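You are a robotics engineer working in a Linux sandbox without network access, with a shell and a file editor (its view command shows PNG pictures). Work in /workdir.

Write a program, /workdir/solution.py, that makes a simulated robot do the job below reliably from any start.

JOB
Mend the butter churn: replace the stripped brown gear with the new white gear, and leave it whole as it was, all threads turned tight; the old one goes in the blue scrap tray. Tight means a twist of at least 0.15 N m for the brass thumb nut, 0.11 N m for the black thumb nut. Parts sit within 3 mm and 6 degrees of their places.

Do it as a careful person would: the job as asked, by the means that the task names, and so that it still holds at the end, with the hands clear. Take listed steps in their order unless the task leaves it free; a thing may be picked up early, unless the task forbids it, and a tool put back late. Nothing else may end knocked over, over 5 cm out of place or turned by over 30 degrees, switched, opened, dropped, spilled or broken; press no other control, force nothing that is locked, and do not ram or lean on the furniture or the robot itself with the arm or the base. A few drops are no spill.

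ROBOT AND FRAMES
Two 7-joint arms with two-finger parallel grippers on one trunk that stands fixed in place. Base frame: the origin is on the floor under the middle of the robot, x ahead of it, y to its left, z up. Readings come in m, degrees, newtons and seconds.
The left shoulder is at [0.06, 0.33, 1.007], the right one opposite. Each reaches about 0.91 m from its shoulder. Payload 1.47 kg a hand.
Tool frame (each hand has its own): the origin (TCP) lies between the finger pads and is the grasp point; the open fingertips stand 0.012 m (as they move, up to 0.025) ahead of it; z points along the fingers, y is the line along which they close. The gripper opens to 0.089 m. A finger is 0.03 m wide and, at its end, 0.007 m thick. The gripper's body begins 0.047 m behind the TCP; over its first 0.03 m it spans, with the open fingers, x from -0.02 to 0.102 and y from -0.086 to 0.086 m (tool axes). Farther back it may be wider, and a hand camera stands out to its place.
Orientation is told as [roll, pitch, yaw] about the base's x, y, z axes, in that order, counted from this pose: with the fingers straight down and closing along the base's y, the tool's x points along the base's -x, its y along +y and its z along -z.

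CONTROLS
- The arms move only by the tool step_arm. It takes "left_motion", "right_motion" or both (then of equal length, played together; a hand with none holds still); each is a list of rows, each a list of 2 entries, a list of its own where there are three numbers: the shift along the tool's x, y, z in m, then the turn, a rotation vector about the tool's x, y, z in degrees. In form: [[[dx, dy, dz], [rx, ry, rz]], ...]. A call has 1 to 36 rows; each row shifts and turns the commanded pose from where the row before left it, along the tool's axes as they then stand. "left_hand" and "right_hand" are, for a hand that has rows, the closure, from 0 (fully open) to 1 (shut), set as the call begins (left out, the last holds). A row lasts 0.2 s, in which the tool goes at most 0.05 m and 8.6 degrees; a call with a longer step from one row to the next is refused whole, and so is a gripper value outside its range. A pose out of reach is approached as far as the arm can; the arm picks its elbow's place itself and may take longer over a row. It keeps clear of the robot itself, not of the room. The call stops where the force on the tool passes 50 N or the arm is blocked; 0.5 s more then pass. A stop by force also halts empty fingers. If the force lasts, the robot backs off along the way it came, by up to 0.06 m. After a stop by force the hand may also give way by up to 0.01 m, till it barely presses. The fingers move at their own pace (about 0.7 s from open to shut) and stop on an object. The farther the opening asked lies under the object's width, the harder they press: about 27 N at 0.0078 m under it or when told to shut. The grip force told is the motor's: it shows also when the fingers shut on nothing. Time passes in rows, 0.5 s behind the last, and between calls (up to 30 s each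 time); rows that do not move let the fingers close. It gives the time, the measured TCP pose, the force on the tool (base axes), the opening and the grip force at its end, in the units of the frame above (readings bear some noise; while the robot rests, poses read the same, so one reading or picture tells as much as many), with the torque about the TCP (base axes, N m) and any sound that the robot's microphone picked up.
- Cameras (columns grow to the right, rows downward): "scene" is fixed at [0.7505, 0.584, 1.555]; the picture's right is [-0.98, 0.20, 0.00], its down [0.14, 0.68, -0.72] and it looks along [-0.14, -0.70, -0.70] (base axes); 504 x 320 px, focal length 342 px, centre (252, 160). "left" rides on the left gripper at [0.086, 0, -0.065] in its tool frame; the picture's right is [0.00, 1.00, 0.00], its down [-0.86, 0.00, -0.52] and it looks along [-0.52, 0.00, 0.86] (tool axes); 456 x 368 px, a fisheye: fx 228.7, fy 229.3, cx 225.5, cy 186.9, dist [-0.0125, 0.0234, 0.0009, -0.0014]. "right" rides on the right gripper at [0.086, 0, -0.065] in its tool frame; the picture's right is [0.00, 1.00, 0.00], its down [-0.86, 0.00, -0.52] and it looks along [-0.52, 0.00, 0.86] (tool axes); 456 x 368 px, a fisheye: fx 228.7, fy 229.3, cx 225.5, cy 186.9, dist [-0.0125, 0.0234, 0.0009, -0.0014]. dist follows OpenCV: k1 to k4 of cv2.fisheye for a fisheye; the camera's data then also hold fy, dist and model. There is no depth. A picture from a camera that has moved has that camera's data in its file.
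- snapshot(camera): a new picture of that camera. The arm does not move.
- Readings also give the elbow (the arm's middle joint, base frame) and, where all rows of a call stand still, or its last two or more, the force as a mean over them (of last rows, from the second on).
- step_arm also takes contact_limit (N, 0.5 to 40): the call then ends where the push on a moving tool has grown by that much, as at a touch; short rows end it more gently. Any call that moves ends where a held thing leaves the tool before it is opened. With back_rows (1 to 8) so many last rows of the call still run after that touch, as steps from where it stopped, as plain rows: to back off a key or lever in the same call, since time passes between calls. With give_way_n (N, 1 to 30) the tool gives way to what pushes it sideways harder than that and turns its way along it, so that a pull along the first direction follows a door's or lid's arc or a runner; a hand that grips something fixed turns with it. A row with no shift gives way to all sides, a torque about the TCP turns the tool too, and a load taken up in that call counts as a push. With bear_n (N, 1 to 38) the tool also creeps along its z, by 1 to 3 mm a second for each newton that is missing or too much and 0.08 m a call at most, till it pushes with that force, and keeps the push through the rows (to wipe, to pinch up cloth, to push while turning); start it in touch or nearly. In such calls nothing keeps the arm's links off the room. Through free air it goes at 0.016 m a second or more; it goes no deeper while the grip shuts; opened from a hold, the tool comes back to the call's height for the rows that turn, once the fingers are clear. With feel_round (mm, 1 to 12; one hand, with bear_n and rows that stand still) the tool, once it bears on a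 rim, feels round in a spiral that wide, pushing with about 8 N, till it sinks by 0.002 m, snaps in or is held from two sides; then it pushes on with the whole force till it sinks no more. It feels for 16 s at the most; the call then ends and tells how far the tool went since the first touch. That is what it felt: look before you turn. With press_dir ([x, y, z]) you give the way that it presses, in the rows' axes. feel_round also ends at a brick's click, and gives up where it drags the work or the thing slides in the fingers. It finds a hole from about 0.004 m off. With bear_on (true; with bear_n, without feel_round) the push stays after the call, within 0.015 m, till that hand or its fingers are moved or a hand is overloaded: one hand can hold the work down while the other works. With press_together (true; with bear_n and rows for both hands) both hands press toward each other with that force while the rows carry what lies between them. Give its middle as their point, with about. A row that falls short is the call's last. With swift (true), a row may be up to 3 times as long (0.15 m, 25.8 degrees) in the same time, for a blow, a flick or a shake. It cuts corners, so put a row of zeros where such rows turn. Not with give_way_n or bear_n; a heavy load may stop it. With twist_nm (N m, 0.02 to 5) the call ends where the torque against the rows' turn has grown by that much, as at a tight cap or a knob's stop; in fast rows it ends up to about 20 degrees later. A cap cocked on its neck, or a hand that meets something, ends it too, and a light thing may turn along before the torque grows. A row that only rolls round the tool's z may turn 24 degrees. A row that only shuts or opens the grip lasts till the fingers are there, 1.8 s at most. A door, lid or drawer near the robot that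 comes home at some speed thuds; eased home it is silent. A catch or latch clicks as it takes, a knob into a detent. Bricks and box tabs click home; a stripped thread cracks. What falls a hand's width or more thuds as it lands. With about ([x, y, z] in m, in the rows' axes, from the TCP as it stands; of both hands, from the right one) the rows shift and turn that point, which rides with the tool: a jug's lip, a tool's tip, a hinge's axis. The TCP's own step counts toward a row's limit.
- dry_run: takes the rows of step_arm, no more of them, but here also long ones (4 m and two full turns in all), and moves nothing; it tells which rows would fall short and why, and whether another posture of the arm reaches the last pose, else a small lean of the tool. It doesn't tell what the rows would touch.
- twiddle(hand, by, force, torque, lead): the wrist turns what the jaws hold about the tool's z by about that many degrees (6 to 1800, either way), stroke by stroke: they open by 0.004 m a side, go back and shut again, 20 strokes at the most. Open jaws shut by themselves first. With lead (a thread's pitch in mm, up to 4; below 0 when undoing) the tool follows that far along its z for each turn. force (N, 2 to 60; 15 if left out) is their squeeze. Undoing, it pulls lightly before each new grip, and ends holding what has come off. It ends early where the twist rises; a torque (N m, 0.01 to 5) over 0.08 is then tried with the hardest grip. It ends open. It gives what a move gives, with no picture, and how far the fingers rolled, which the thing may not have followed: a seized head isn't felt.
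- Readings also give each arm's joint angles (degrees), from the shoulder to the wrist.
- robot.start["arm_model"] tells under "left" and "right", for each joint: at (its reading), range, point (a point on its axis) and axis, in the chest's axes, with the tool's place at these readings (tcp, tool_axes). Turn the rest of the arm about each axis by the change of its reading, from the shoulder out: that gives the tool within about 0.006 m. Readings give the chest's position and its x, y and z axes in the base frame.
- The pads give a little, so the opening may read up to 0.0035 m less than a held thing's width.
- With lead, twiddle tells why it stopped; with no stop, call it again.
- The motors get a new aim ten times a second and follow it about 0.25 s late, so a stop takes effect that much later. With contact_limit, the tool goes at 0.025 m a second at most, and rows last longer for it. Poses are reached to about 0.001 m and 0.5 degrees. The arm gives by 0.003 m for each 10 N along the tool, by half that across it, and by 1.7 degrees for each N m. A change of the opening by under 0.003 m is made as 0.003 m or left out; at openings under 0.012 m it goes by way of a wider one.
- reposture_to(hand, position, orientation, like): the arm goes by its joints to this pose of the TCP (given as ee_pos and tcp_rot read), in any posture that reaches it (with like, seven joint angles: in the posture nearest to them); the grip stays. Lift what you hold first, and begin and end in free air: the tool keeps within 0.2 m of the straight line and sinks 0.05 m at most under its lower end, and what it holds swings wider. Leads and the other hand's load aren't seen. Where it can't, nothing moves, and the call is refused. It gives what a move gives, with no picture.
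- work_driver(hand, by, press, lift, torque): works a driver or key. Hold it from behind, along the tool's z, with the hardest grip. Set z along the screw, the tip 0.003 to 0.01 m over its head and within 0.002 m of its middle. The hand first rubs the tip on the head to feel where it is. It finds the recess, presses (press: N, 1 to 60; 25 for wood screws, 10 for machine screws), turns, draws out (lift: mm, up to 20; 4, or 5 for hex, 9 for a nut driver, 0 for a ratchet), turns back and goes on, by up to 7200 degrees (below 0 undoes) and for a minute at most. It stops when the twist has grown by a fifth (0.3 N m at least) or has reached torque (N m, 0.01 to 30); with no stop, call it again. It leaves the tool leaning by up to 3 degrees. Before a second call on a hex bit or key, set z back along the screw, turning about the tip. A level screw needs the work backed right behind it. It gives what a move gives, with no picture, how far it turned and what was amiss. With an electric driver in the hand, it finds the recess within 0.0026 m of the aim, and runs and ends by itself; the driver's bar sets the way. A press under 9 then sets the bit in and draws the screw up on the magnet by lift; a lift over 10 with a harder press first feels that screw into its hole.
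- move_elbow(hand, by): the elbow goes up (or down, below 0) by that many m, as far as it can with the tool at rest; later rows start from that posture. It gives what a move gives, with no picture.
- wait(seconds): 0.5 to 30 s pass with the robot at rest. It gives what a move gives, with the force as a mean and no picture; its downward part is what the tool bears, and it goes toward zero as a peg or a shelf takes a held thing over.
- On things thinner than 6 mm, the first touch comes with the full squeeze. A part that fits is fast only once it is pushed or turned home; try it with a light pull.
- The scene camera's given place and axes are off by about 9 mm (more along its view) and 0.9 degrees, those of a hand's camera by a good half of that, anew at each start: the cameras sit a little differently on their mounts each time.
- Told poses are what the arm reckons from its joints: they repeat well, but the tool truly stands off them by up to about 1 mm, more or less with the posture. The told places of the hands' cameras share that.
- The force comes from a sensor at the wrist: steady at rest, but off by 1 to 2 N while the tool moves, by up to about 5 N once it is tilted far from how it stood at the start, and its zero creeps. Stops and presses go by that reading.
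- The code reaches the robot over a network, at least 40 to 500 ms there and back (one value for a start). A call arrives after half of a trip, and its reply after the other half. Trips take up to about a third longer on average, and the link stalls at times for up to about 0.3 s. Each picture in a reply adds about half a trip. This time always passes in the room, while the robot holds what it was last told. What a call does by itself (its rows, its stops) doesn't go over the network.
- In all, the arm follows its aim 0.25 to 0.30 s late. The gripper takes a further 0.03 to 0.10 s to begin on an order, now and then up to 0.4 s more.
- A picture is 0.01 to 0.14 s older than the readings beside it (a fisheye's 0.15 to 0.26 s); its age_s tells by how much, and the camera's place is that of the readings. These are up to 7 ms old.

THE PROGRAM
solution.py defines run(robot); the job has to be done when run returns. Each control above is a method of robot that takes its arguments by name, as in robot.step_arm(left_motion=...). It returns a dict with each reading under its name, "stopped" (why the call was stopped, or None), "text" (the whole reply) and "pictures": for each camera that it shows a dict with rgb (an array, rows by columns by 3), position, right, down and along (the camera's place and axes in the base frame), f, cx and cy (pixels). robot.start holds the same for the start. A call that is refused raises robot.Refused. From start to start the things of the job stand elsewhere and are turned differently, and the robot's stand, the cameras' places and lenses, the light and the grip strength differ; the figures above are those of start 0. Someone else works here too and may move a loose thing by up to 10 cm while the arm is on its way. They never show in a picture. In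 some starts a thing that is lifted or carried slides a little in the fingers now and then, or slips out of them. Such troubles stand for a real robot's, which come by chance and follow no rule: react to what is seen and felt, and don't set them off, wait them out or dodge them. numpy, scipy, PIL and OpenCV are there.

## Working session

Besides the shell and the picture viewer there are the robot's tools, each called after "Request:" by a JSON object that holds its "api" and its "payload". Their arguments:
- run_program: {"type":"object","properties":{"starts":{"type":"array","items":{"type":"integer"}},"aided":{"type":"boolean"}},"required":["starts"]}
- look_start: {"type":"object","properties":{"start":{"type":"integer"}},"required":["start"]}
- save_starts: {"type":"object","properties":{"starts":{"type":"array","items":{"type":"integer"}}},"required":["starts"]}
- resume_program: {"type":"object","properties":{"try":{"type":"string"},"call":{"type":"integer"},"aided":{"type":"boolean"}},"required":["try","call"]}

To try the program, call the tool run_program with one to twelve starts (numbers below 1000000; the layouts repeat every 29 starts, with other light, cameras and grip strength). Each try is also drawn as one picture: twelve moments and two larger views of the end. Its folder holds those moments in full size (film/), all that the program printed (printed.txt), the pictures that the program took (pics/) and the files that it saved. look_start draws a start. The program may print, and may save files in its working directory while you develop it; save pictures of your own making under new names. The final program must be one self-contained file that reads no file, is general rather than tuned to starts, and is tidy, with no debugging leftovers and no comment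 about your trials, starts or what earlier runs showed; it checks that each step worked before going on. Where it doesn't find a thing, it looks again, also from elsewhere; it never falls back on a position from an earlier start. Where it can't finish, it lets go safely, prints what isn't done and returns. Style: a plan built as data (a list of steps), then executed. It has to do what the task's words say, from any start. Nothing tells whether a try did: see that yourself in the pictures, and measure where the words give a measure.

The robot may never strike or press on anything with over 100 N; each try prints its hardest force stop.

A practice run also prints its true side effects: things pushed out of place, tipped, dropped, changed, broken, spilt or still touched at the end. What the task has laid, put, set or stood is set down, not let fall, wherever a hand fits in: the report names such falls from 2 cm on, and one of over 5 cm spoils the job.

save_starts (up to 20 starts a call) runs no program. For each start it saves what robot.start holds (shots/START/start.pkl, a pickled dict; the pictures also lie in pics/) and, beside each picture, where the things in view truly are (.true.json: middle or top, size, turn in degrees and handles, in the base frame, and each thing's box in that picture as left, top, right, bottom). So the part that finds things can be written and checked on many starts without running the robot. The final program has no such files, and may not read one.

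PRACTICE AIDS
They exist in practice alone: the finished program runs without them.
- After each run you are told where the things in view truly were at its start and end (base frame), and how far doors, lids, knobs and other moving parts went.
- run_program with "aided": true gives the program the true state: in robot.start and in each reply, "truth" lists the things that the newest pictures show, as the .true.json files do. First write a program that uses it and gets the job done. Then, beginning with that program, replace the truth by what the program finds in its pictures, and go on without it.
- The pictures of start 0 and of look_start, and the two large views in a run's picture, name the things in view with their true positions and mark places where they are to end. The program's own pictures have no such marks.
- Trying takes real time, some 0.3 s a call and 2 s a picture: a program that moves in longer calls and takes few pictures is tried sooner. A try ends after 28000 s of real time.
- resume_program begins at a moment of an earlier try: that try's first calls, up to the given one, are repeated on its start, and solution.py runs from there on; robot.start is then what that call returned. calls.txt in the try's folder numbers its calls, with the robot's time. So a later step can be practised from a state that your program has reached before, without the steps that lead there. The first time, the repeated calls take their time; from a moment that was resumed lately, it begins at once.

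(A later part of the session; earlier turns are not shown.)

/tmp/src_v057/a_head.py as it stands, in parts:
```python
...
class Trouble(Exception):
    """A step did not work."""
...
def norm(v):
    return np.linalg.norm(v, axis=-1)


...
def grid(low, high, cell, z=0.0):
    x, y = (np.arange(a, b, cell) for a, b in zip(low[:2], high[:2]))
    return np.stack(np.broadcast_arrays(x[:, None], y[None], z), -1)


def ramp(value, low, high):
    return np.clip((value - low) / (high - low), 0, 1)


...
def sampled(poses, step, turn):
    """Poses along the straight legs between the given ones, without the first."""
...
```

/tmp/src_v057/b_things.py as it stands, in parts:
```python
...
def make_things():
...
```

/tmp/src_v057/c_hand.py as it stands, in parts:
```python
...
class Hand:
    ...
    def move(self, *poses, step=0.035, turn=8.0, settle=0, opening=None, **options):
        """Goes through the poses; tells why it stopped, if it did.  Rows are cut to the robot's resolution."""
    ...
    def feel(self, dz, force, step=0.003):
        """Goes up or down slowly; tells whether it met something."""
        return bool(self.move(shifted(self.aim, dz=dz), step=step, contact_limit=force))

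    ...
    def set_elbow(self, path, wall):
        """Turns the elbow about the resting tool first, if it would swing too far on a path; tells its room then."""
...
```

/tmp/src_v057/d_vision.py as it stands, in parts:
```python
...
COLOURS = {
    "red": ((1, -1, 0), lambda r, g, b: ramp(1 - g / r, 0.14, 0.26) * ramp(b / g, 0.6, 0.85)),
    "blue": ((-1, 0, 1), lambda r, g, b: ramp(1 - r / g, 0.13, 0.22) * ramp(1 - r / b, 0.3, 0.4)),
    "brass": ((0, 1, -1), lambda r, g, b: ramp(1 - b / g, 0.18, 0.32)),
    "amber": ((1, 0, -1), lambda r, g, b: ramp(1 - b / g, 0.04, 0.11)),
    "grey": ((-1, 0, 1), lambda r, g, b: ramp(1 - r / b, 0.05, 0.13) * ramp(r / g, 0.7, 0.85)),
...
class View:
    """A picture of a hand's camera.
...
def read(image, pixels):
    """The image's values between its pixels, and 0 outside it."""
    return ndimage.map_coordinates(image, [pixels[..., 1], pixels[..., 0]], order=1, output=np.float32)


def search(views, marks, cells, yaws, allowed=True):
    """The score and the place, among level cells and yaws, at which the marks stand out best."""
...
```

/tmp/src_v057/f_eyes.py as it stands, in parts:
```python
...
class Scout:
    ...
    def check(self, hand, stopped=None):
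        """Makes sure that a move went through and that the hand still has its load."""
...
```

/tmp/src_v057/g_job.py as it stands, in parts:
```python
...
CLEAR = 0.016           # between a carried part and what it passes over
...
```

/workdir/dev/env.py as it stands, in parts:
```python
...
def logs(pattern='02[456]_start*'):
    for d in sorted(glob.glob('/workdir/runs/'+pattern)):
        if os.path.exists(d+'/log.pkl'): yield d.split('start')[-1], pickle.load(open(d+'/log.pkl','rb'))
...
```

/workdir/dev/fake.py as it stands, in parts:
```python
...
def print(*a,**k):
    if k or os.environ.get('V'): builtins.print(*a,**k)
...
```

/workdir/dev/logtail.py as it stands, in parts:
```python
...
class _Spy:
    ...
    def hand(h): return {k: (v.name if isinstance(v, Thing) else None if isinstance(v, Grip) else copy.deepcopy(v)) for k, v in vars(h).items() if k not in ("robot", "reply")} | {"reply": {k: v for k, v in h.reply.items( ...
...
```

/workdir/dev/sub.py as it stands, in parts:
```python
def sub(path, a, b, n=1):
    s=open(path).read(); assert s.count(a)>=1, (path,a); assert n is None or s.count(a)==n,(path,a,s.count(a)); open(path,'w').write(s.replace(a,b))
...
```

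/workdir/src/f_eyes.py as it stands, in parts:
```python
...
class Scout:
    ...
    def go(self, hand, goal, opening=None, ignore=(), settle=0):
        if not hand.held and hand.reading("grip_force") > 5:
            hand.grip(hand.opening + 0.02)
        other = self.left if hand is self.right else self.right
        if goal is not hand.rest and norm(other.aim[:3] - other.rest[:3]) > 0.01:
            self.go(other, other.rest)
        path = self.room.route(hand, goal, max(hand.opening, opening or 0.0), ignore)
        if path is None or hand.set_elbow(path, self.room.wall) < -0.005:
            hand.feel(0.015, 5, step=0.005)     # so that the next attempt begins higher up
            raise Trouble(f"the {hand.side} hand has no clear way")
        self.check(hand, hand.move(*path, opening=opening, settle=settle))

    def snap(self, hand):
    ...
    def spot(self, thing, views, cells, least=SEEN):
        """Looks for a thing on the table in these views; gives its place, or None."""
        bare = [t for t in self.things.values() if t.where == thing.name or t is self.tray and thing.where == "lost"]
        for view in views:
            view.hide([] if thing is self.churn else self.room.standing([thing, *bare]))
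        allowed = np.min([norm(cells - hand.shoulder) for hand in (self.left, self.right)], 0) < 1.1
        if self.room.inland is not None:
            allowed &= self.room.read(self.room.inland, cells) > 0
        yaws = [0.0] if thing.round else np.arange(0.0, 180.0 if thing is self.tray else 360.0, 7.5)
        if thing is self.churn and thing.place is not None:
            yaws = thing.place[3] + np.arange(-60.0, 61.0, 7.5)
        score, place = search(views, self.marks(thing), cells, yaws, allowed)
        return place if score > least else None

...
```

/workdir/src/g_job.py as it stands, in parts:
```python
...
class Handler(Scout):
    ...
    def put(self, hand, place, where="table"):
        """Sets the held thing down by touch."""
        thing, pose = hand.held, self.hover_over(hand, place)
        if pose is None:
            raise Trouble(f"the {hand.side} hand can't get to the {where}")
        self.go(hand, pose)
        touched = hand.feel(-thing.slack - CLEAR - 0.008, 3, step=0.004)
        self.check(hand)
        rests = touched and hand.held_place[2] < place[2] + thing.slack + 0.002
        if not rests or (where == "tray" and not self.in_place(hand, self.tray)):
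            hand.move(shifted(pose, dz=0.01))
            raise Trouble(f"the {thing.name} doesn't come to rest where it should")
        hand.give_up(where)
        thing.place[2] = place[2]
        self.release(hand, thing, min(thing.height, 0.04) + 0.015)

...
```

Request:
{"api": "run_program", "payload": {"starts": [1012,1013,1014,1015,1016,1017,1018,1019,1020,1021,1022,1023]}}

```text
start 1012: the program ran to its end; ended at 1166 s after 480 calls; force stops 0; side effects: none; picture: runs/057_start1012/film.png
truly, at the start (base frame, m): butter churn middle [0.724, -0.221, 0.855], turned -101.0 degrees; new white gear middle [0.745, -0.052, 0.77], turned -133.0 degrees; gear cover middle [0.717, -0.259, 0.917], turned -101.0 degrees; churn crank middle [0.706, -0.315, 0.963], turned -101.0 degrees; brass thumb nut middle [0.724, -0.222, 0.929], turned -101.0 degrees; black thumb nut middle [0.712, -0.284, 0.969], turned -101.0 degrees; stripped brown gear middle [0.712, -0.284, 0.93], turned -101.0 degrees; churn scrap top [0.692, 0.225, 0.744], turned -75.0 degrees
truly, at the end (base frame, m): butter churn middle [0.725, -0.22, 0.855], turned -104.0 degrees; new white gear middle [0.71, -0.283, 0.93], turned -109.0 degrees; gear cover middle [0.715, -0.258, 0.917], turned -106.0 degrees; churn crank middle [0.7, -0.312, 0.963], turned -109.0 degrees; brass thumb nut middle [0.725, -0.221, 0.929], turned -74.0 degrees; black thumb nut middle [0.71, -0.282, 0.969], turned -86.0 degrees; stripped brown gear middle [0.691, 0.224, 0.774], turned -56.0 degrees; churn scrap top [0.692, 0.225, 0.744], turned -75.0 degrees
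truly, parts that move: wheelie bin lid turns from 0 (shut) to 110 (open) degrees: -0 at the start, -0 to -0 on the way, -0 at the end
Trouble at 'screw on the black nut': the right hand has missed the black nut
Trouble at 'screw on the black nut': the black nut can't be made out
The churn is mended.

start 1013: the program ran to its end; ended at 1082 s after 406 calls; force stops 0; side effects: none; picture: runs/057_start1013/film.png
truly, at the start (base frame, m): butter churn middle [0.668, -0.201, 0.855], turned -102.0 degrees; new white gear middle [0.709, -0.418, 0.77], turned 15.0 degrees; gear cover middle [0.66, -0.239, 0.917], turned -102.0 degrees; churn crank middle [0.648, -0.294, 0.963], turned -102.0 degrees; brass thumb nut middle [0.668, -0.202, 0.929], turned -102.0 degrees; black thumb nut middle [0.655, -0.264, 0.969], turned -102.0 degrees; stripped brown gear middle [0.655, -0.264, 0.93], turned -102.0 degrees; churn scrap top [0.649, 0.173, 0.744], turned -116.0 degrees
truly, at the end (base frame, m): butter churn middle [0.668, -0.2, 0.855], turned -102.0 degrees; new white gear middle [0.655, -0.263, 0.93], turned -13.0 degrees; gear cover middle [0.66, -0.238, 0.917], turned -102.0 degrees; churn crank middle [0.648, -0.294, 0.963], turned -103.0 degrees; brass thumb nut middle [0.668, -0.201, 0.929], turned 114.0 degrees; black thumb nut middle [0.655, -0.263, 0.969], turned -15.0 degrees; stripped brown gear middle [0.649, 0.173, 0.774], turned -91.0 degrees; churn scrap top [0.649, 0.173, 0.744], turned -116.0 degrees
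The churn is mended.

start 1014: the program ran to its end; ended at 1044 s after 471 calls; force stops 0; side effects: none; picture: runs/057_start1014/film.png
truly, at the start (base frame, m): butter churn middle [0.642, -0.115, 0.855], turned -111.0 degrees; new white gear middle [0.794, -0.173, 0.77], turned 41.0 degrees; gear cover middle [0.627, -0.152, 0.917], turned -111.0 degrees; churn crank middle [0.607, -0.204, 0.963], turned -111.0 degrees; brass thumb nut middle [0.641, -0.116, 0.929], turned -111.0 degrees; black thumb nut middle [0.618, -0.175, 0.969], turned -111.0 degrees; stripped brown gear middle [0.618, -0.175, 0.93], turned -111.0 degrees; churn scrap top [0.651, 0.206, 0.744], turned -117.0 degrees
truly, at the end (base frame, m): butter churn middle [0.64, -0.114, 0.855], turned -111.0 degrees; new white gear middle [0.618, -0.174, 0.93], turned -19.0 degrees; gear cover middle [0.627, -0.152, 0.917], turned -110.0 degrees; churn crank middle [0.608, -0.204, 0.963], turned -109.0 degrees; brass thumb nut middle [0.64, -0.115, 0.929], turned 173.0 degrees; black thumb nut middle [0.617, -0.174, 0.969], turned -12.0 degrees; stripped brown gear middle [0.651, 0.204, 0.774], turned -83.0 degrees; churn scrap top [0.651, 0.206, 0.744], turned -117.0 degrees
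Trouble at 'put the brown gear in the tray': the right hand can't get to the tray
The churn is mended.

start 1015: the program ran to its end; ended at 962 s after 411 calls; force stops 0; side effects: none; picture: runs/057_start1015/film.png
truly, at the start (base frame, m): butter churn middle [0.626, -0.188, 0.855], turned -106.0 degrees; new white gear middle [0.843, 0.022, 0.77], turned 73.0 degrees; gear cover middle [0.616, -0.226, 0.917], turned -106.0 degrees; churn crank middle [0.6, -0.281, 0.963], turned -106.0 degrees; brass thumb nut middle [0.626, -0.19, 0.929], turned -106.0 degrees; black thumb nut middle [0.609, -0.25, 0.969], turned -106.0 degrees; stripped brown gear middle [0.609, -0.25, 0.93], turned -106.0 degrees; churn scrap top [0.619, 0.16, 0.744], turned -95.0 degrees; blue scrap tray middle [0.619, 0.16, 0.751], turned -95.0 degrees
truly, at the end (base frame, m): butter churn middle [0.625, -0.188, 0.855], turned -107.0 degrees; new white gear middle [0.607, -0.25, 0.93], turned -18.0 degrees; gear cover middle [0.613, -0.226, 0.917], turned -107.0 degrees; churn crank middle [0.597, -0.28, 0.963], turned -108.0 degrees; brass thumb nut middle [0.624, -0.19, 0.929], turned -168.0 degrees; black thumb nut middle [0.606, -0.25, 0.969], turned -7.0 degrees; stripped brown gear middle [0.621, 0.161, 0.774], turned -74.0 degrees; churn scrap top [0.619, 0.16, 0.744], turned -95.0 degrees
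The churn is mended.

start 1016: the program ran to its end; ended at 1042 s after 438 calls; force stops 0; side effects: none; picture: runs/057_start1016/film.png
truly, at the start (base frame, m): butter churn middle [0.711, -0.173, 0.855], turned -106.0 degrees; new white gear middle [0.797, 0.103, 0.77], turned -151.0 degrees; gear cover middle [0.7, -0.211, 0.917], turned -106.0 degrees; churn crank middle [0.684, -0.265, 0.963], turned -106.0 degrees; brass thumb nut middle [0.71, -0.175, 0.929], turned -106.0 degrees; black thumb nut middle [0.693, -0.235, 0.969], turned -106.0 degrees; stripped brown gear middle [0.693, -0.235, 0.93], turned -106.0 degrees; churn scrap top [0.674, 0.277, 0.744], turned -86.0 degrees
truly, at the end (base frame, m): butter churn middle [0.71, -0.173, 0.855], turned -105.0 degrees; new white gear middle [0.695, -0.236, 0.93], turned 76.0 degrees; gear cover middle [0.701, -0.212, 0.917], turned -104.0 degrees; churn crank middle [0.687, -0.267, 0.963], turned -104.0 degrees; brass thumb nut middle [0.71, -0.175, 0.929], turned 112.0 degrees; black thumb nut middle [0.694, -0.236, 0.969], turned -7.0 degrees; stripped brown gear middle [0.675, 0.277, 0.774], turned -3.0 degrees; churn scrap top [0.674, 0.277, 0.744], turned -86.0 degrees
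Trouble at 'fit the cover': the cover has slipped out of the right hand
The churn is mended.

start 1017: the program ran to its end; ended at 994 s after 424 calls; force stops 0; side effects: none; picture: runs/057_start1017/film.png
truly, at the start (base frame, m): butter churn middle [0.741, -0.33, 0.855], turned -142.0 degrees; new white gear middle [0.888, -0.11, 0.77], turned -100.0 degrees; gear cover middle [0.71, -0.354, 0.917], turned -142.0 degrees; churn crank middle [0.666, -0.389, 0.963], turned -142.0 degrees; brass thumb nut middle [0.74, -0.331, 0.929], turned -142.0 degrees; black thumb nut middle [0.691, -0.37, 0.969], turned -142.0 degrees; stripped brown gear middle [0.691, -0.37, 0.93], turned -142.0 degrees; churn scrap top [0.644, 0.11, 0.744], turned -56.0 degrees; blue scrap tray middle [0.644, 0.11, 0.751], turned -56.0 degrees
truly, at the end (base frame, m): butter churn middle [0.741, -0.331, 0.855], turned -143.0 degrees; new white gear middle [0.69, -0.371, 0.93], turned -142.0 degrees; gear cover middle [0.711, -0.355, 0.917], turned -142.0 degrees; churn crank middle [0.666, -0.39, 0.963], turned -142.0 degrees; brass thumb nut middle [0.74, -0.332, 0.929], turned -117.0 degrees; black thumb nut middle [0.69, -0.37, 0.969], turned -55.0 degrees; stripped brown gear middle [0.644, 0.11, 0.774], turned -98.0 degrees; churn scrap top [0.644, 0.11, 0.744], turned -56.0 degrees
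The churn is mended.

start 1018: the program ran to its end; ended at 1063 s after 419 calls; force stops 0; side effects: none; picture: runs/057_start1018/film.png
truly, at the start (base frame, m): butter churn middle [0.603, -0.123, 0.855], turned -67.0 degrees; new white gear middle [0.754, -0.137, 0.77], turned 127.0 degrees; gear cover middle [0.619, -0.159, 0.917], turned -67.0 degrees; churn crank middle [0.64, -0.211, 0.963], turned -67.0 degrees; brass thumb nut middle [0.604, -0.124, 0.929], turned -67.0 degrees; black thumb nut middle [0.628, -0.182, 0.969], turned -67.0 degrees; stripped brown gear middle [0.628, -0.182, 0.93], turned -67.0 degrees; churn scrap top [0.807, 0.213, 0.744], turned -118.0 degrees
truly, at the end (base frame, m): butter churn middle [0.604, -0.124, 0.855], turned -69.0 degrees; new white gear middle [0.629, -0.183, 0.93], turned 111.0 degrees; gear cover middle [0.62, -0.161, 0.917], turned -68.0 degrees; churn crank middle [0.64, -0.213, 0.963], turned -69.0 degrees; brass thumb nut middle [0.605, -0.125, 0.929], turned -140.0 degrees; black thumb nut middle [0.628, -0.184, 0.969], turned 33.0 degrees; stripped brown gear middle [0.807, 0.214, 0.774], turned -2.0 degrees; churn scrap top [0.807, 0.213, 0.744], turned -118.0 degrees
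The churn is mended.

start 1019: the program ran to its end; ended at 1002 s after 442 calls; force stops 0; side effects: none; picture: runs/057_start1019/film.png
truly, at the start (base frame, m): butter churn middle [0.669, -0.22, 0.855], turned -89.0 degrees; new white gear middle [0.802, 0.001, 0.77], turned -166.0 degrees; gear cover middle [0.669, -0.26, 0.917], turned -89.0 degrees; churn crank middle [0.669, -0.316, 0.963], turned -89.0 degrees; brass thumb nut middle [0.669, -0.222, 0.929], turned -89.0 degrees; black thumb nut middle [0.669, -0.285, 0.969], turned -89.0 degrees; stripped brown gear middle [0.669, -0.285, 0.93], turned -89.0 degrees; churn scrap top [0.706, 0.305, 0.744], turned -90.0 degrees
truly, at the end (base frame, m): butter churn middle [0.668, -0.22, 0.855], turned -90.0 degrees; new white gear middle [0.669, -0.284, 0.93], turned 177.0 degrees; gear cover middle [0.668, -0.259, 0.917], turned -90.0 degrees; churn crank middle [0.668, -0.316, 0.963], turned -93.0 degrees; brass thumb nut middle [0.668, -0.222, 0.929], turned 177.0 degrees; black thumb nut middle [0.668, -0.285, 0.969], turned -171.0 degrees; stripped brown gear middle [0.707, 0.305, 0.774], turned -32.0 degrees; churn scrap top [0.706, 0.305, 0.744], turned -90.0 degrees
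truly, parts that move: wheelie bin lid turns from 0 (shut) to 110 (open) degrees: -0 at the start, -0 to -0 on the way, -0 at the end
The churn is mended.

start 1020: the program ran to its end; ended at 1014 s after 426 calls; force stops 0; side effects: none; picture: runs/057_start1020/film.png
truly, at the start (base frame, m): butter churn middle [0.688, -0.193, 0.855], turned -127.0 degrees; new white gear middle [0.849, -0.252, 0.77], turned -127.0 degrees; gear cover middle [0.664, -0.224, 0.917], turned -127.0 degrees; churn crank middle [0.631, -0.27, 0.963], turned -127.0 degrees; brass thumb nut middle [0.687, -0.194, 0.929], turned -127.0 degrees; black thumb nut middle [0.649, -0.244, 0.969], turned -127.0 degrees; stripped brown gear middle [0.649, -0.244, 0.93], turned -127.0 degrees; churn scrap top [0.74, 0.189, 0.744], turned -98.0 degrees
truly, at the end (base frame, m): butter churn middle [0.688, -0.192, 0.855], turned -128.0 degrees; gear cover middle [0.663, -0.223, 0.917], turned -128.0 degrees; churn crank middle [0.628, -0.267, 0.963], turned -132.0 degrees; stripped brown gear middle [0.74, 0.19, 0.774], turned -28.0 degrees; churn scrap top [0.74, 0.189, 0.744], turned -98.0 degrees
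truly, parts that move: wheelie bin lid turns from 0 (shut) to 110 (open) degrees: -0 at the start, -0 to -0 on the way, -0 at the end
The churn is mended.

start 1021: the program ran to its end; ended at 995 s after 422 calls; force stops 0; side effects: none; picture: runs/057_start1021/film.png
truly, at the start (base frame, m): butter churn middle [0.699, -0.197, 0.855], turned -87.0 degrees; new white gear middle [0.675, 0.093, 0.77], turned -60.0 degrees; gear cover middle [0.701, -0.236, 0.917], turned -87.0 degrees; churn crank middle [0.704, -0.293, 0.963], turned -87.0 degrees; brass thumb nut middle [0.699, -0.198, 0.929], turned -87.0 degrees; black thumb nut middle [0.702, -0.261, 0.969], turned -87.0 degrees; stripped brown gear middle [0.702, -0.261, 0.93], turned -87.0 degrees; churn scrap top [0.752, 0.402, 0.744], turned -91.0 degrees
truly, at the end (base frame, m): butter churn middle [0.7, -0.197, 0.855], turned -87.0 degrees; new white gear middle [0.704, -0.262, 0.93], turned -88.0 degrees; gear cover middle [0.702, -0.236, 0.917], turned -86.0 degrees; churn crank middle [0.705, -0.293, 0.963], turned -88.0 degrees; black thumb nut middle [0.703, -0.262, 0.969], turned 13.0 degrees; stripped brown gear middle [0.752, 0.402, 0.774], turned 25.0 degrees; churn scrap top [0.752, 0.402, 0.744], turned -91.0 degrees
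truly, parts that move: wheelie bin lid turns from 0 (shut) to 110 (open) degrees: -0 at the start, -0 to -0 on the way, -0 at the end
The churn is mended.

start 1022: the program ran to its end; ended at 1065 s after 475 calls; force stops 0; side effects: none; picture: runs/057_start1022/film.png
truly, at the start (base frame, m): butter churn middle [0.682, -0.209, 0.855], turned -72.0 degrees; new white gear middle [0.868, -0.075, 0.77], turned 40.0 degrees; gear cover middle [0.694, -0.246, 0.917], turned -72.0 degrees; churn crank middle [0.712, -0.3, 0.963], turned -72.0 degrees; brass thumb nut middle [0.682, -0.21, 0.929], turned -72.0 degrees; black thumb nut middle [0.702, -0.27, 0.969], turned -72.0 degrees; stripped brown gear middle [0.702, -0.27, 0.93], turned -72.0 degrees; churn scrap top [0.679, 0.186, 0.744], turned -117.0 degrees
truly, at the end (base frame, m): butter churn middle [0.683, -0.211, 0.855], turned -73.0 degrees; gear cover middle [0.693, -0.249, 0.917], turned -74.0 degrees; stripped brown gear middle [0.68, 0.187, 0.774], turned 73.0 degrees; churn scrap top [0.679, 0.186, 0.744], turned -117.0 degrees
The churn is mended.

start 1023: the program ran to its end; ended at 1131 s after 433 calls; force stops 0; side effects: none; picture: runs/057_start1023/film.png
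truly, at the start (base frame, m): butter churn middle [0.64, -0.103, 0.855], turned -49.0 degrees; new white gear middle [0.768, 0.092, 0.77], turned 35.0 degrees; gear cover middle [0.666, -0.133, 0.917], turned -49.0 degrees; churn crank middle [0.703, -0.176, 0.963], turned -49.0 degrees; brass thumb nut middle [0.641, -0.105, 0.929], turned -49.0 degrees; black thumb nut middle [0.682, -0.152, 0.969], turned -49.0 degrees; stripped brown gear middle [0.682, -0.152, 0.93], turned -49.0 degrees; churn scrap top [0.767, 0.219, 0.744], turned 175.0 degrees
truly, at the end (base frame, m): butter churn middle [0.641, -0.104, 0.855], turned -51.0 degrees; new white gear middle [0.682, -0.154, 0.93], turned -54.0 degrees; gear cover middle [0.666, -0.135, 0.917], turned -51.0 degrees; churn crank middle [0.701, -0.179, 0.963], turned -54.0 degrees; brass thumb nut middle [0.642, -0.105, 0.929], turned -56.0 degrees; black thumb nut middle [0.681, -0.154, 0.969], turned 53.0 degrees; stripped brown gear middle [0.766, 0.219, 0.774], turned -83.0 degrees; churn scrap top [0.767, 0.219, 0.744], turned 175.0 degrees
Trouble at 'fit the cover': the cover has slipped out of the right hand
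The churn is mended.
```

```bash
cd /workdir && ls runs/057_start1022 runs/057_start1022/film && ls runs/057_start1022/pics | tail -5 && tail -8 runs/057_start1022/calls.txt | cut -c1-300 && python3 - <<'E'
import cv2,glob,numpy as np
ims=[]
for s in (1020,1021,1022):
    f=sorted(glob.glob(f'/workdir/runs/057_start{s}/pics/*right.png'))[-1]
    im=cv2.imread(f); ims.append(cv2.resize(im[40:300,100:360],None,fx=2,fy=2))
cv2.imwrite('/tmp/ends.png',np.hstack(ims))
E
```

```text
runs/057_start1022:
calls.txt
film
film.png
pics
printed.txt
solution.py

runs/057_start1022/film:
00_0s.png
01_41s.png
02_81s.png
03_132s.png
04_189s.png
05_267s.png
06_334s.png
07_470s.png
08_653s.png
09_809s.png
10_950s.png
11_1065s.png
454_right.png
456_right.json
456_right.png
528_right.json
528_right.png
468 1053.5 s step_arm
469 1054.7 s step_arm
470 1057.5 s step_arm
471 1058.3 s step_arm
472 1060.3 s step_arm
473 1060.3 s snapshot
474 1062.1 s step_arm
475 1064.7 s step_arm
```

View /tmp/ends.png

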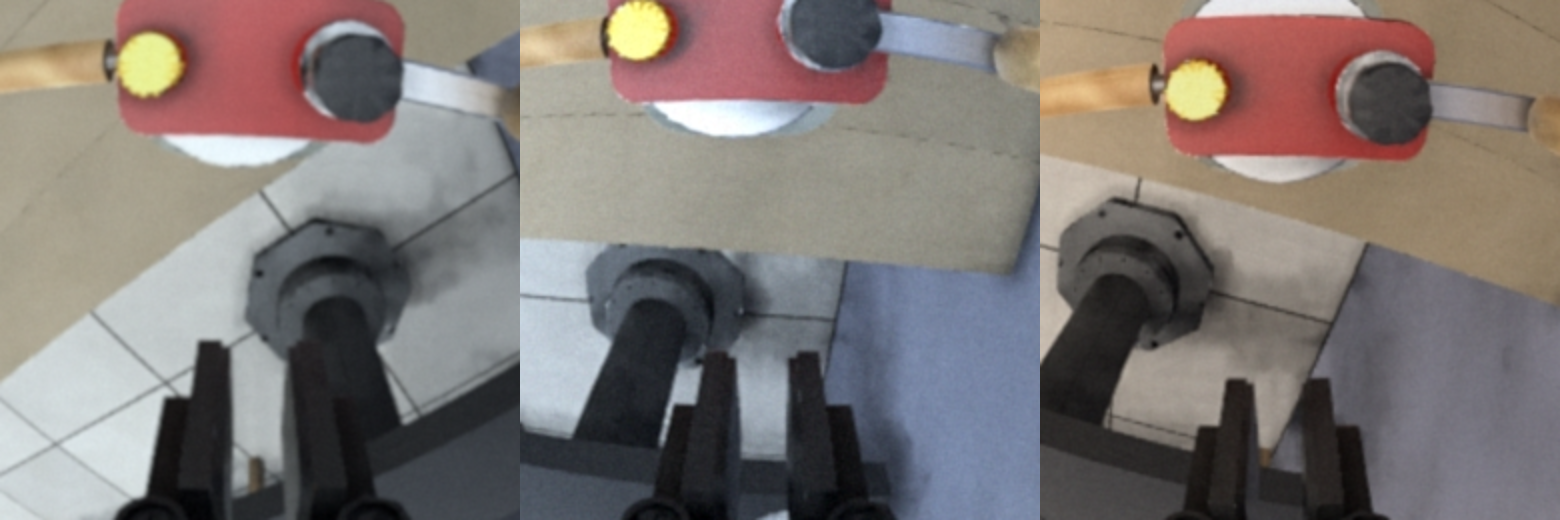

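```bash
cd /workdir && cat dev/env.py dev/logtail.py dev/droptail.py | cut -c1-220; ls runs/057_start1012/pics | grep png | tr '\n' ' '
```

```text
import pickle,sys,time,glob,os
exec(''.join(open(f).read() for f in sorted(glob.glob('/workdir/src/*.py'))))
np.set_printoptions(precision=4,suppress=True,linewidth=200)
def tr(entry,name):
    l=[t for t in entry['truth'] if t['name']==name]
    return l[0] if l else None
def draw(view,marks,place,span=1.5,scale=4,pad=12):
    e=edges(view,marks,place,span)
    px=view.pixels(e[:,:3]@yawed(place[3]).T+place[:3])
    if len(px)==0: return np.zeros((50,50,3),'u1')
    lo=np.maximum(px.min(0).astype(int)-pad,0); hi=px.max(0).astype(int)+pad
    im=cv2.resize(np.ascontiguousarray(view.picture['rgb'][lo[1]:hi[1],lo[0]:hi[0],::-1]),None,fx=scale,fy=scale,interpolation=cv2.INTER_CUBIC)
    for p,q,w in zip(px,e[:,3:5],e[:,7]):
        cv2.circle(im,tuple(((p-lo+0.5)*scale*16).astype(int)),20,(0,255,0),-1,cv2.LINE_AA,4)
        if w>0.3: cv2.circle(im,tuple(((q-lo+0.5)*scale*16).astype(int)),14,(255,0,0),-1,cv2.LINE_AA,4)
    return im
def sheet(ims,path='/tmp/m.png',width=2000):
    rows=[[]]
    for im in ims:
        if sum(i.shape[1] for i in rows[-1])+im.shape[1]>width and rows[-1]: rows.append([])
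        rows[-1].append(im)
    H=sum(max(i.shape[0] for i in r) for r in rows); W=np.zeros((H,max(sum(i.shape[1] for i in r) for r in rows),3),'u1'); y=0
    for r in rows:
        x=0
        for i in r: W[y:y+i.shape[0],x:x+i.shape[1]]=i; x+=i.shape[1]
        y+=max(i.shape[0] for i in r)
    cv2.imwrite(path,W)
def logs(pattern='02[456]_start*'):
    for d in sorted(glob.glob('/workdir/runs/'+pattern)):
        if os.path.exists(d+'/log.pkl'): yield d.split('start')[-1], pickle.load(open(d+'/log.pkl','rb'))
def true_place(log,name):
    """place of a thing from the first entry that lists it"""
    for e in log:
        if name=='churn':
            a,b=tr(e,'brass thumb nut'),tr(e,'black thumb nut')
            if a and b: return np.r_[(np.array(a['centre'][:2])+b['centre'][:2])/2,0.74,a['yaw']]
        elif tr(e,name): t=tr(e,name); return np.r_[(t.get('centre') or t['top'])[:2],0.74,t['yaw']]
def top_view(job,label='',k=2.6,extra=()):
    r=job.room; im=np.full(r.open.shape+(3,),255,'u1'); im[r.inland>0]=(170,205,225); im[r.open<0]=(150,150,150)
    im=cv2.resize(im,None,fx=k,fy=k,interpolation=cv2.INTER_NEAREST)
    P=lambda p: (((p[...,:2]-MAP_LOW)/CELL+0.5)*k)[...,::-1].astype(np.int32)
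    col={'churn':(0,0,200),'tray':(200,80,0),'white gear':(255,255,255),'brown gear':(0,80,140),'cover':(0,0,255),'crank':(90,90,90),'brass nut':(0,190,230),'black nut':(0,0,0)}
    for t in job.things.values():
        if t.where!='churn':
            for so in t.solids:
                q=P(placed(so.outline(0.004)[0],t.place)); cv2.fillPoly(im,[q],col[t.name]); cv2.polylines(im,[q],True,(0,0,0))
    for h in (job.left,job.right):
        cv2.circle(im,tuple(map(int,P(h.shoulder))),int(0.72/CELL*k),(0,160,0)); cv2.circle(im,tuple(map(int,P(h.aim))),4,(255,0,255),-1)
    for p in extra: cv2.circle(im,tuple(map(int,P(p))),2,(0,120,0),-1)
    im=np.ascontiguousarray(im[int(30*k):int(185*k),int(55*k):int(305*k)][::-1,::-1]); cv2.putText(im,label,(5,20),0,0.6,(0,0,0),2); return im
class _Start:
    def __init__(self,start): self.start=start
def job_at(run,step,cls=None,robot=None):
    n,S=pickle.load(open(f'/workdir/runs/{run}/ckpt.pkl','rb'))[step]; d=pickle.load(open(f'/workdir/runs/{run}/log.pkl','rb'))
    job=(cls or Job)((robot or _Start)(d['start'])); vars(job).update(S['job']); vars(job.room).update(S['room'])
    for n,s in S['things'].items():
        for k in ('where','place'): setattr(job.things[n],k,s[k])
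    for side in ('left','right'):
        h=getattr(job,side); vars(h).update(S[side]); h.held=h.held and job.things[h.held]
    return job,d['log']
# ---- development only: logging
import pickle, sys, time, traceback, builtins, copy
_LOG, _TXT = [], open("trace.txt", "w")
_say = builtins.print
def print(*a):
    _TXT.write(" ".join(map(str, a)) + "\n"); _TXT.flush()
    if str(a[0]).startswith(("Trouble", "Not done", "The churn", "!")): _say(*a)
np.set_printoptions(precision=4, suppress=True, linewidth=220)
_NAMES = {"white gear": "new white gear", "brown gear": "stripped brown gear", "cover": "gear cover", "crank": "churn crank", "brass nut": "brass thumb nut", "black nut": "black thumb nut", "tray": "blue scrap tray", "ch
_JOB = []
class _Spy:
    def __init__(self, robot): self._r, self.start, self.Refused, self.n, self.t = robot, robot.start, robot.Refused, _N0, 0
    def __getattr__(self, name):
        def call(**k):
            r = getattr(self._r, name)(**k); self.n += 1
            side = k.get("hand") or ("left" if "left_motion" in k else "right")
            who = [f.name for f in traceback.extract_stack()[:-1] if f.filename.endswith("solution.py") and not f.name.startswith(("_", "<", "run", "play"))]
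            if "time" in r:
                self.t = r["time"]; g = lambda n: np.array(r.get(f"{side}_{n}", []))
                opts = {a: b for a, b in k.items() if "motion" not in a and a not in ("like", "position", "orientation")}
                rows = len(k.get(side + "_motion", []))
                extra = [l for l in r["text"].split("\n") if "sound" in l or "heard" in l]
                print(f"#{self.n} t{self.t:.0f} {side[0]} {'>'.join(who[-3:])} {rows}r {opts} p{g('ee_pos')} r{g('tcp_rot')} F{g('force')} T{g('ft_torque')} w{g('gripper_width')} j3 {g('joint angles')[2]}", (r["stopped"]
            else:
                job = _JOB[0]; hand = getattr(job, k["camera"])
                _LOG.append(dict(n=self.n, who=who, side=hand.side, pic=r["pictures"][hand.side], truth=r.get("truth") or [], pose=hand.pose, opening=hand.opening, mount=hand.mount.copy(), held=hand.held and hand.held.na
                                 things={n: (t.where, copy.copy(t.place)) for n, t in job.things.items()}))
                print(f"#{self.n} snap {len(_LOG) - 1} {'>'.join(who[-4:])}", *[f"[{t['name'].split()[-2][:5]}{t['name'].split()[-1][:1]} {t['centre']} {t.get('yaw', 0):.0f} {t.get('tilt')}]".replace(", ", " ") for t in 
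            return r
        return call
_note = Scout.note
def _noting(self, thing, place):
    if place is not thing.place: print("   note", thing.name, place)
    return _note(self, thing, place)
Scout.note = _noting
_search, _fit = search, fit
def search(*a, **k):
    r = _search(*a, **k); print("   search", round(float(r[0]), 2), r[1]); return r
def fit(*a, **k):
    r = _fit(*a, **k); print("   fit", round(r[1], 2), r[0], a[0][0].mount if (k.get("seen") or len(a) > 5) else ""); return r
_init = Scout.__init__
def _initing(self, robot): _JOB.append(self); _init(self, robot)
Scout.__init__ = _initing
_run = run
def run(robot):
    spy = _Spy(robot)
    try:
        _run(spy)
    finally:
        job = _JOB[0]
        pickle.dump(dict(log=_LOG, start={k: v for k, v in robot.start.items() if k != "pictures"}), open("log.pkl", "wb"))
# checkpoints at the start of each step
_CKPT = {}
def _state(job):
    def hand(h): return {k: (v.name if isinstance(v, Thing) else None if isinstance(v, Grip) else copy.deepcopy(v)) for k, v in vars(h).items() if k not in ("robot", "reply")} | {"reply": {k: v for k, v in h.reply.items(
    simple = lambda o: {k: copy.deepcopy(v) for k, v in vars(o).items() if isinstance(v, (int, float, bool, np.ndarray, np.floating, type(None)))}
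    return dict(job=simple(job), room=simple(job.room), things={n: {"where": t.where, **simple(t)} for n, t in job.things.items()}, left=hand(job.left), right=hand(job.right))
def _wrapped(i, step):
    def _f(job, *a):
        _CKPT.setdefault(i, (job.robot.n, _state(job))); pickle.dump(_CKPT, open("ckpt.pkl", "wb"))
        print(f"== step {i} {step.__name__} {a}")
        return getattr(Job, step.__name__)(job, *a)
    return _f
PLAN = [(t, _wrapped(i, s), *a) for i, (t, s, *a) in enumerate(PLAN)]
_N0 = 0
def attempt(job, title, step, *arguments):
    try:
        step(job, *arguments)
        return True
    except Exception as trouble:
        print(f"Trouble at '{title}': {trouble}")
        if not isinstance(trouble, Trouble): print("! " + traceback.format_exc()[-700:])
        return False
def _telling(cls, name, show=lambda a, r: r):
    f = getattr(cls, name)
    def _g(self, *a, **k):
        r = f(self, *a, **k); print("  ", name, show(a, r)); return r
    _g.__name__ = name
    setattr(cls, name, _g)
_telling(Job, "feel_top", lambda a, r: (a[0].name, round(1000 * r, 1)))
_telling(Job, "tighten", lambda a, r: (a[0].name, "idle", a[1], r))
_telling(Hand, "set_elbow", lambda a, r: round(r, 3))
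_telling(Scout, "in_place")
_telling(Scout, "lie_of")
# ---- development only: lets things fall on the way
_RNG, _P, _DROPS = np.random.default_rng(int(time.time())), 0.4, {}
_ONLY, _P = ("white gear", "brass nut"), 0.7
_go = Scout.go
def _dropping(self, hand, goal, opening=None, ignore=(), settle=0):
    thing = hand.held
    if thing and thing.name in _ONLY and _DROPS.get(thing.name, 0) < 1 and _RNG.random() < _P and norm(goal[:3] - hand.aim[:3]) > 0.08:
        path = self.room.route(hand, goal, hand.opening, ignore)
        poses = sampled([hand.aim, *path], 0.01, 4.0)
        k = _RNG.integers(1, len(poses) - 1)
        hand.move(*poses[:k:3], poses[k])
        at = hand.held_place
        hand.move(poses[min(k + 5, len(poses) - 1)], opening=thing.width + 0.007)
        hand.grip(0.0)
        _DROPS[thing.name] = _DROPS.get(thing.name, 0) + 1
        self.robot._r.wait(seconds=2); self.robot.n += 2
        t = [t for t in self.robot._r.snapshot(camera="scene").get("truth") or [] if t["name"] == _NAMES[thing.name]]
        print("! drop", thing.name, "from", at[:3].round(3), "off seat", round(float(norm(at[:2] - self.seat_of(thing)[:2])), 3), "to", t and (t[0]["centre"], t[0].get("tilt")))
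        self.check(hand)
    _go(self, hand, goal, opening, ignore, settle)
Scout.go = _dropping
PLAN = PLAN[:13] + PLAN[-1:]
000_left.png 000_right.png 000_scene.png 005_right.png 008_right.png 010_right.png 013_right.png 015_right.png 018_right.png 020_right.png 029_right.png 031_right.png 108_right.png 120_right.png 199_right.png 210_right.png 222_left.png 224_left.png 226_left.png 229_left.png 231_left.png 238_left.png 242_left.png 246_right.png 256_right.png 259_right.png 275_right.png 277_right.png 293_right.png 295_right.png 379_right.png 386_right.png 388_right.png 413_right.png 415_right.png 423_right.png 425_right.png 427_right.png 429_right.png 431_right.png 433_right.png 435_right.png 437_right.png 448_right.png 450_right.png 533_right.png 
```

```bash
cd /workdir && python3 - <<'E'
import cv2,glob,numpy as np
ims=[]
for n in (415,423,425,427,429,431,433,435):
    im=cv2.imread(f'/workdir/runs/057_start1012/pics/{n}_right.png'); cv2.putText(im,str(n),(5,20),0,0.7,(0,0,255),2); ims.append(im)
cv2.imwrite('/tmp/m.png',np.vstack([np.hstack(ims[:4]),np.hstack(ims[4:])]))
E
```

```text
(no output)
```

View /tmp/m.png

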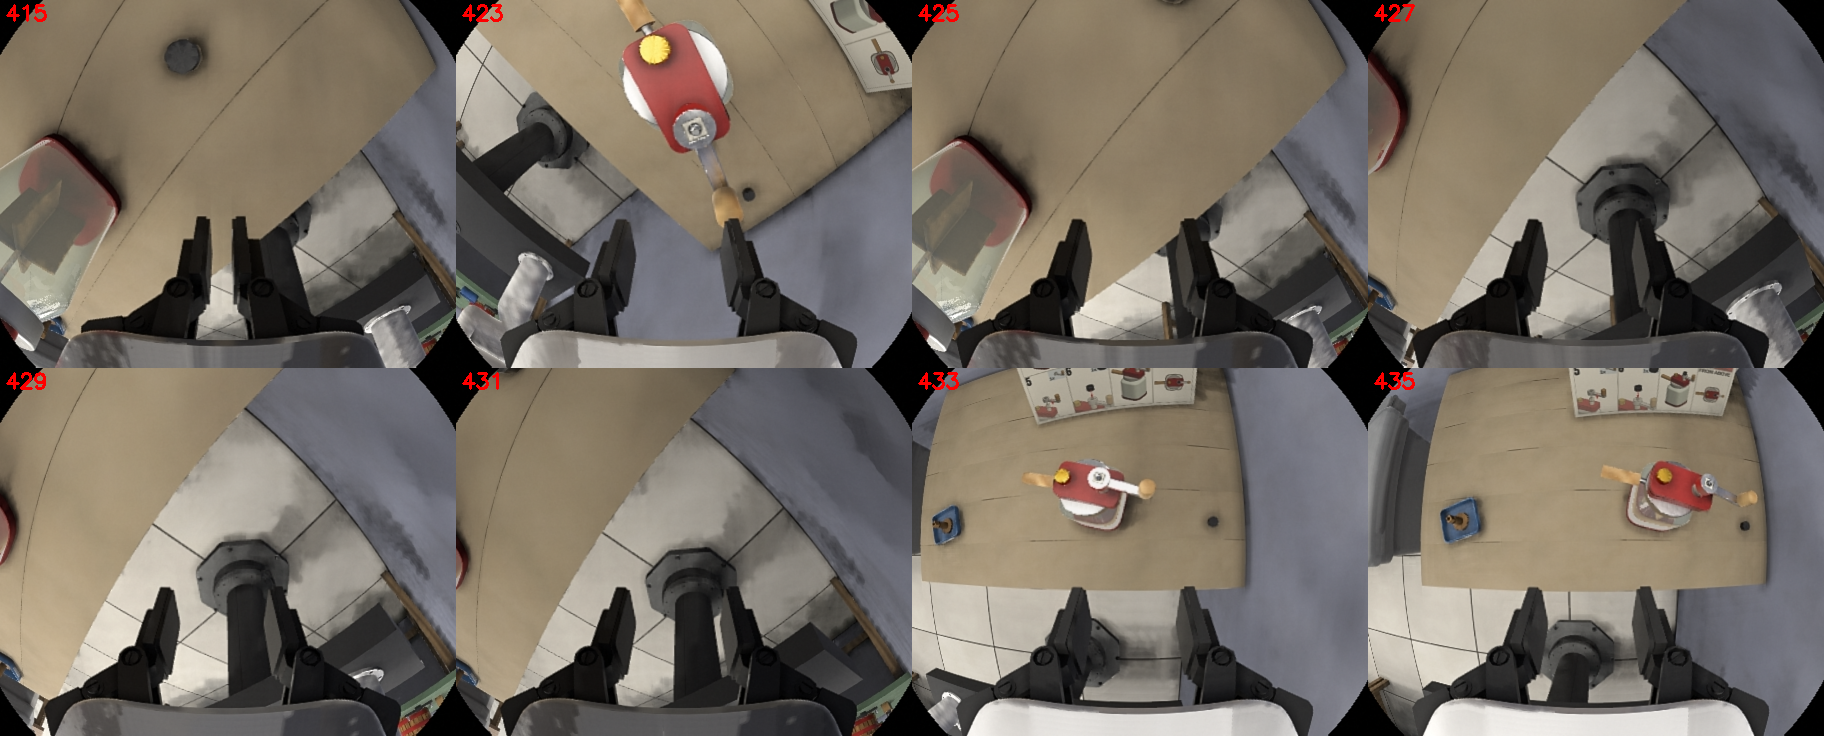

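```bash
cd /workdir && cat dev/sub.py && cat > /tmp/e1.py <<'E'
exec(open('dev/sub.py').read())
# --- eyes
sub(F,'''        if path is None or hand.set_elbow(path, self.room.wall) < -0.005:
            hand.feel(0.015, 5, step=0.005)     # so that the next attempt begins higher up
            raise Trouble(f"the {hand.side} hand has no clear way")
        self.check(hand, hand.move(*path, opening=opening, settle=settle))
''','''        if path is None or not self.travel(hand, path, opening=opening, settle=settle):
            hand.feel(0.015, 5, step=0.005)     # so that the next attempt begins higher up
            raise Trouble(f"the {hand.side} hand has no clear way")

    def travel(self, hand, path, **options):
        """Follows a path, in halves where the elbow has to be set anew on the way; tells whether it had room."""
        if hand.set_elbow(path, self.room.wall) > -0.005:
            self.check(hand, hand.move(*path, **options))
            return True
        poses = sampled([hand.aim, *path], 0.035, 8.0)
        return len(poses) > 4 and all(self.travel(hand, half, **options) for half in np.array_split(poses, 2))
''')
sub(F,'''        bare = [t for t in self.things.values() if t.where == thing.name or t is self.tray and thing.where == "lost"]
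''','''        beneath = (self.tray, self.cover) if thing.where == "lost" else ()      # it may have fallen on these
        bare = [t for t in self.things.values() if t.where == thing.name or t in beneath and t.where == "table"]
''')
sub(F,"allowed &= self.room.read(self.room.inland, cells) > 0\n","allowed &= self.room.read(self.room.inland, cells) > 0.01\n")
sub(G,"touched = hand.feel(-thing.slack - CLEAR - 0.008, 3, step=0.004)","touched = hand.feel(-thing.slack - CLEAR - 0.018, 3, step=0.004)")
E
python3 /tmp/e1.py && grep -n "bare\|beneath" src/*.py
```

```text
def sub(path, a, b, n=1):
    s=open(path).read(); assert s.count(a)>=1, (path,a); assert n is None or s.count(a)==n,(path,a,s.count(a)); open(path,'w').write(s.replace(a,b))
def between(path, a, b, new):
    s=open(path).read(); i=s.index(a); k=s.index(b,i+1) if b else len(s); open(path,'w').write(s[:i]+new+s[k:])
A,B,C,D,E,F,G,H=['/workdir/src/'+n+'.py' for n in 'a_head b_things c_hand d_vision e_room f_eyes g_job h_run'.split()]
src/f_eyes.py:78:        beneath = (self.tray, self.cover) if thing.where == "lost" else ()      # it may have fallen on these
src/f_eyes.py:79:        bare = [t for t in self.things.values() if t.where == thing.name or t in beneath and t.where == "table"]
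src/f_eyes.py:81:            view.hide([] if thing is self.churn else self.room.standing([thing, *bare]))
```

```bash
cd /workdir && ls runs | sed 's/_start.*//' | uniq -c | tr '\n' ' '; cat > /tmp/t1.py <<'E'
exec(open('/workdir/dev/env.py').read())
cv2.setNumThreads(1)
T=make_things()
old=COLOURS['black']
new=((-1,0,0),lambda r,g,b: ramp(0.85-r,0.0,0.25)*ramp(1-r/b,0.05,0.13)*ramp(r/g,0.7,0.85))
new2=((-1,0,0),lambda r,g,b: ramp(0.85-r,0.0,0.25)*ramp(1-r/b,0.05,0.13)*ramp(r/g,0.65,0.78))
true=[];false={}
for s,d in logs('0[2-5]*_start*'):
    for e in d['log']:
        th=e['things']; v=None
        if 'pick' in e['who'] and th['black nut'][0]=='table' and th['crank'][0]=='churn' and th['brass nut'][0]=='churn' and th['white gear'][0]=='churn':
            v=View(e['pic'],e['mount']); p=th['black nut'][1]; cells=grid(p-0.02,p+0.02,0.002,p[2]); r=[]
            cells=grid(p-0.06,p+0.06,0.002,p[2])
            for c in (old,new,new2):
                COLOURS['black']=c; r.append(search([v],T['black nut'].marks,cells,[0.0])[0])
            true.append((s,*np.round(r,2)))
        if 'scrap' in e['who'] and 'locate' in e['who'] and 'pick' not in e['who'] and th['brown gear'][0]!='tray' and th['brown gear'][0]=='churn' or (e is d['log'][2]):
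            p=d['log'][-1]['things']['tray'][1]
            if p is None: continue
            v=View(e['pic'],e['mount']); cells=grid(p-0.1,p+0.1,0.002,0.74); al=norm(cells[...,:2]-p[:2])<0.07
            for n in ('black nut','brass nut','white gear','brown gear'):
                for k,c in enumerate((old,new,new2) if n=='black nut' else (old,)):
                    COLOURS['black']=c; false.setdefault((n,k),[]).append(search([v],T[n].marks,cells,[0.0],al)[0])
a=np.array([t[1:] for t in true],float); print(len(a),np.quantile(a,[0,.05,.1,.25,.5],axis=0))
print(sorted(true,key=lambda t:t[2]-t[1])[:8])
for k,v in false.items(): print(k,len(v),np.quantile(v,[.5,.9,.97,1]))
E
time python3 /tmp/t1.py
```

```text
      1 003       1 004       1 005       1 006       1 007       1 008       1 009       1 010       1 011       1 012       1 013       1 014       1 015       1 016       1 017       3 018       1 019       1 020       1 021       1 022       1 023      12 024      12 025       5 026       2 027       6 028       6 029       1 030       6 031       4 032      12 033       1 034       1 035       1 036       1 037       8 038       1 039       1 040       1 041       1 042       1 043       1 044       1 045       1 046       1 047      10 048       1 049       1 050       1 051      12 052       1 053      12 054       1 055       6 056      12 057 69 [[0.   0.   0.  ]
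 [0.93 0.93 0.93]
 [0.93 0.93 0.93]
 [0.94 0.94 0.94]
 [0.95 0.95 0.95]]
[('29', np.float64(0.97), np.float64(0.97), np.float64(0.97)), ('46', np.float64(0.96), np.float64(0.96), np.float64(0.96)), ('60', np.float64(0.94), np.float64(0.94), np.float64(0.94)), ('62', np.float64(0.96), np.float64(0.96), np.float64(0.96)), ('63', np.float64(0.95), np.float64(0.95), np.float64(0.95)), ('64', np.float64(0.96), np.float64(0.96), np.float64(0.96)), ('65', np.float64(0.98), np.float64(0.98), np.float64(0.98)), ('68', np.float64(0.96), np.float64(0.96), np.float64(0.96))]
('black nut', 0) 217 [0.5348 0.6763 0.7248 0.8086]
('black nut', 1) 217 [0.3085 0.3968 0.4304 0.5295]
('black nut', 2) 217 [0.4494 0.5417 0.5844 0.5987]
('brass nut', 0) 217 [0.     0.     0.     0.2621]
('white gear', 0) 217 [0.2412 0.315  0.3409 0.4059]
('brown gear', 0) 217 [0.     0.     0.     0.6965]
real	0m14.101s
user	0m11.137s
sys	0m1.273s
```

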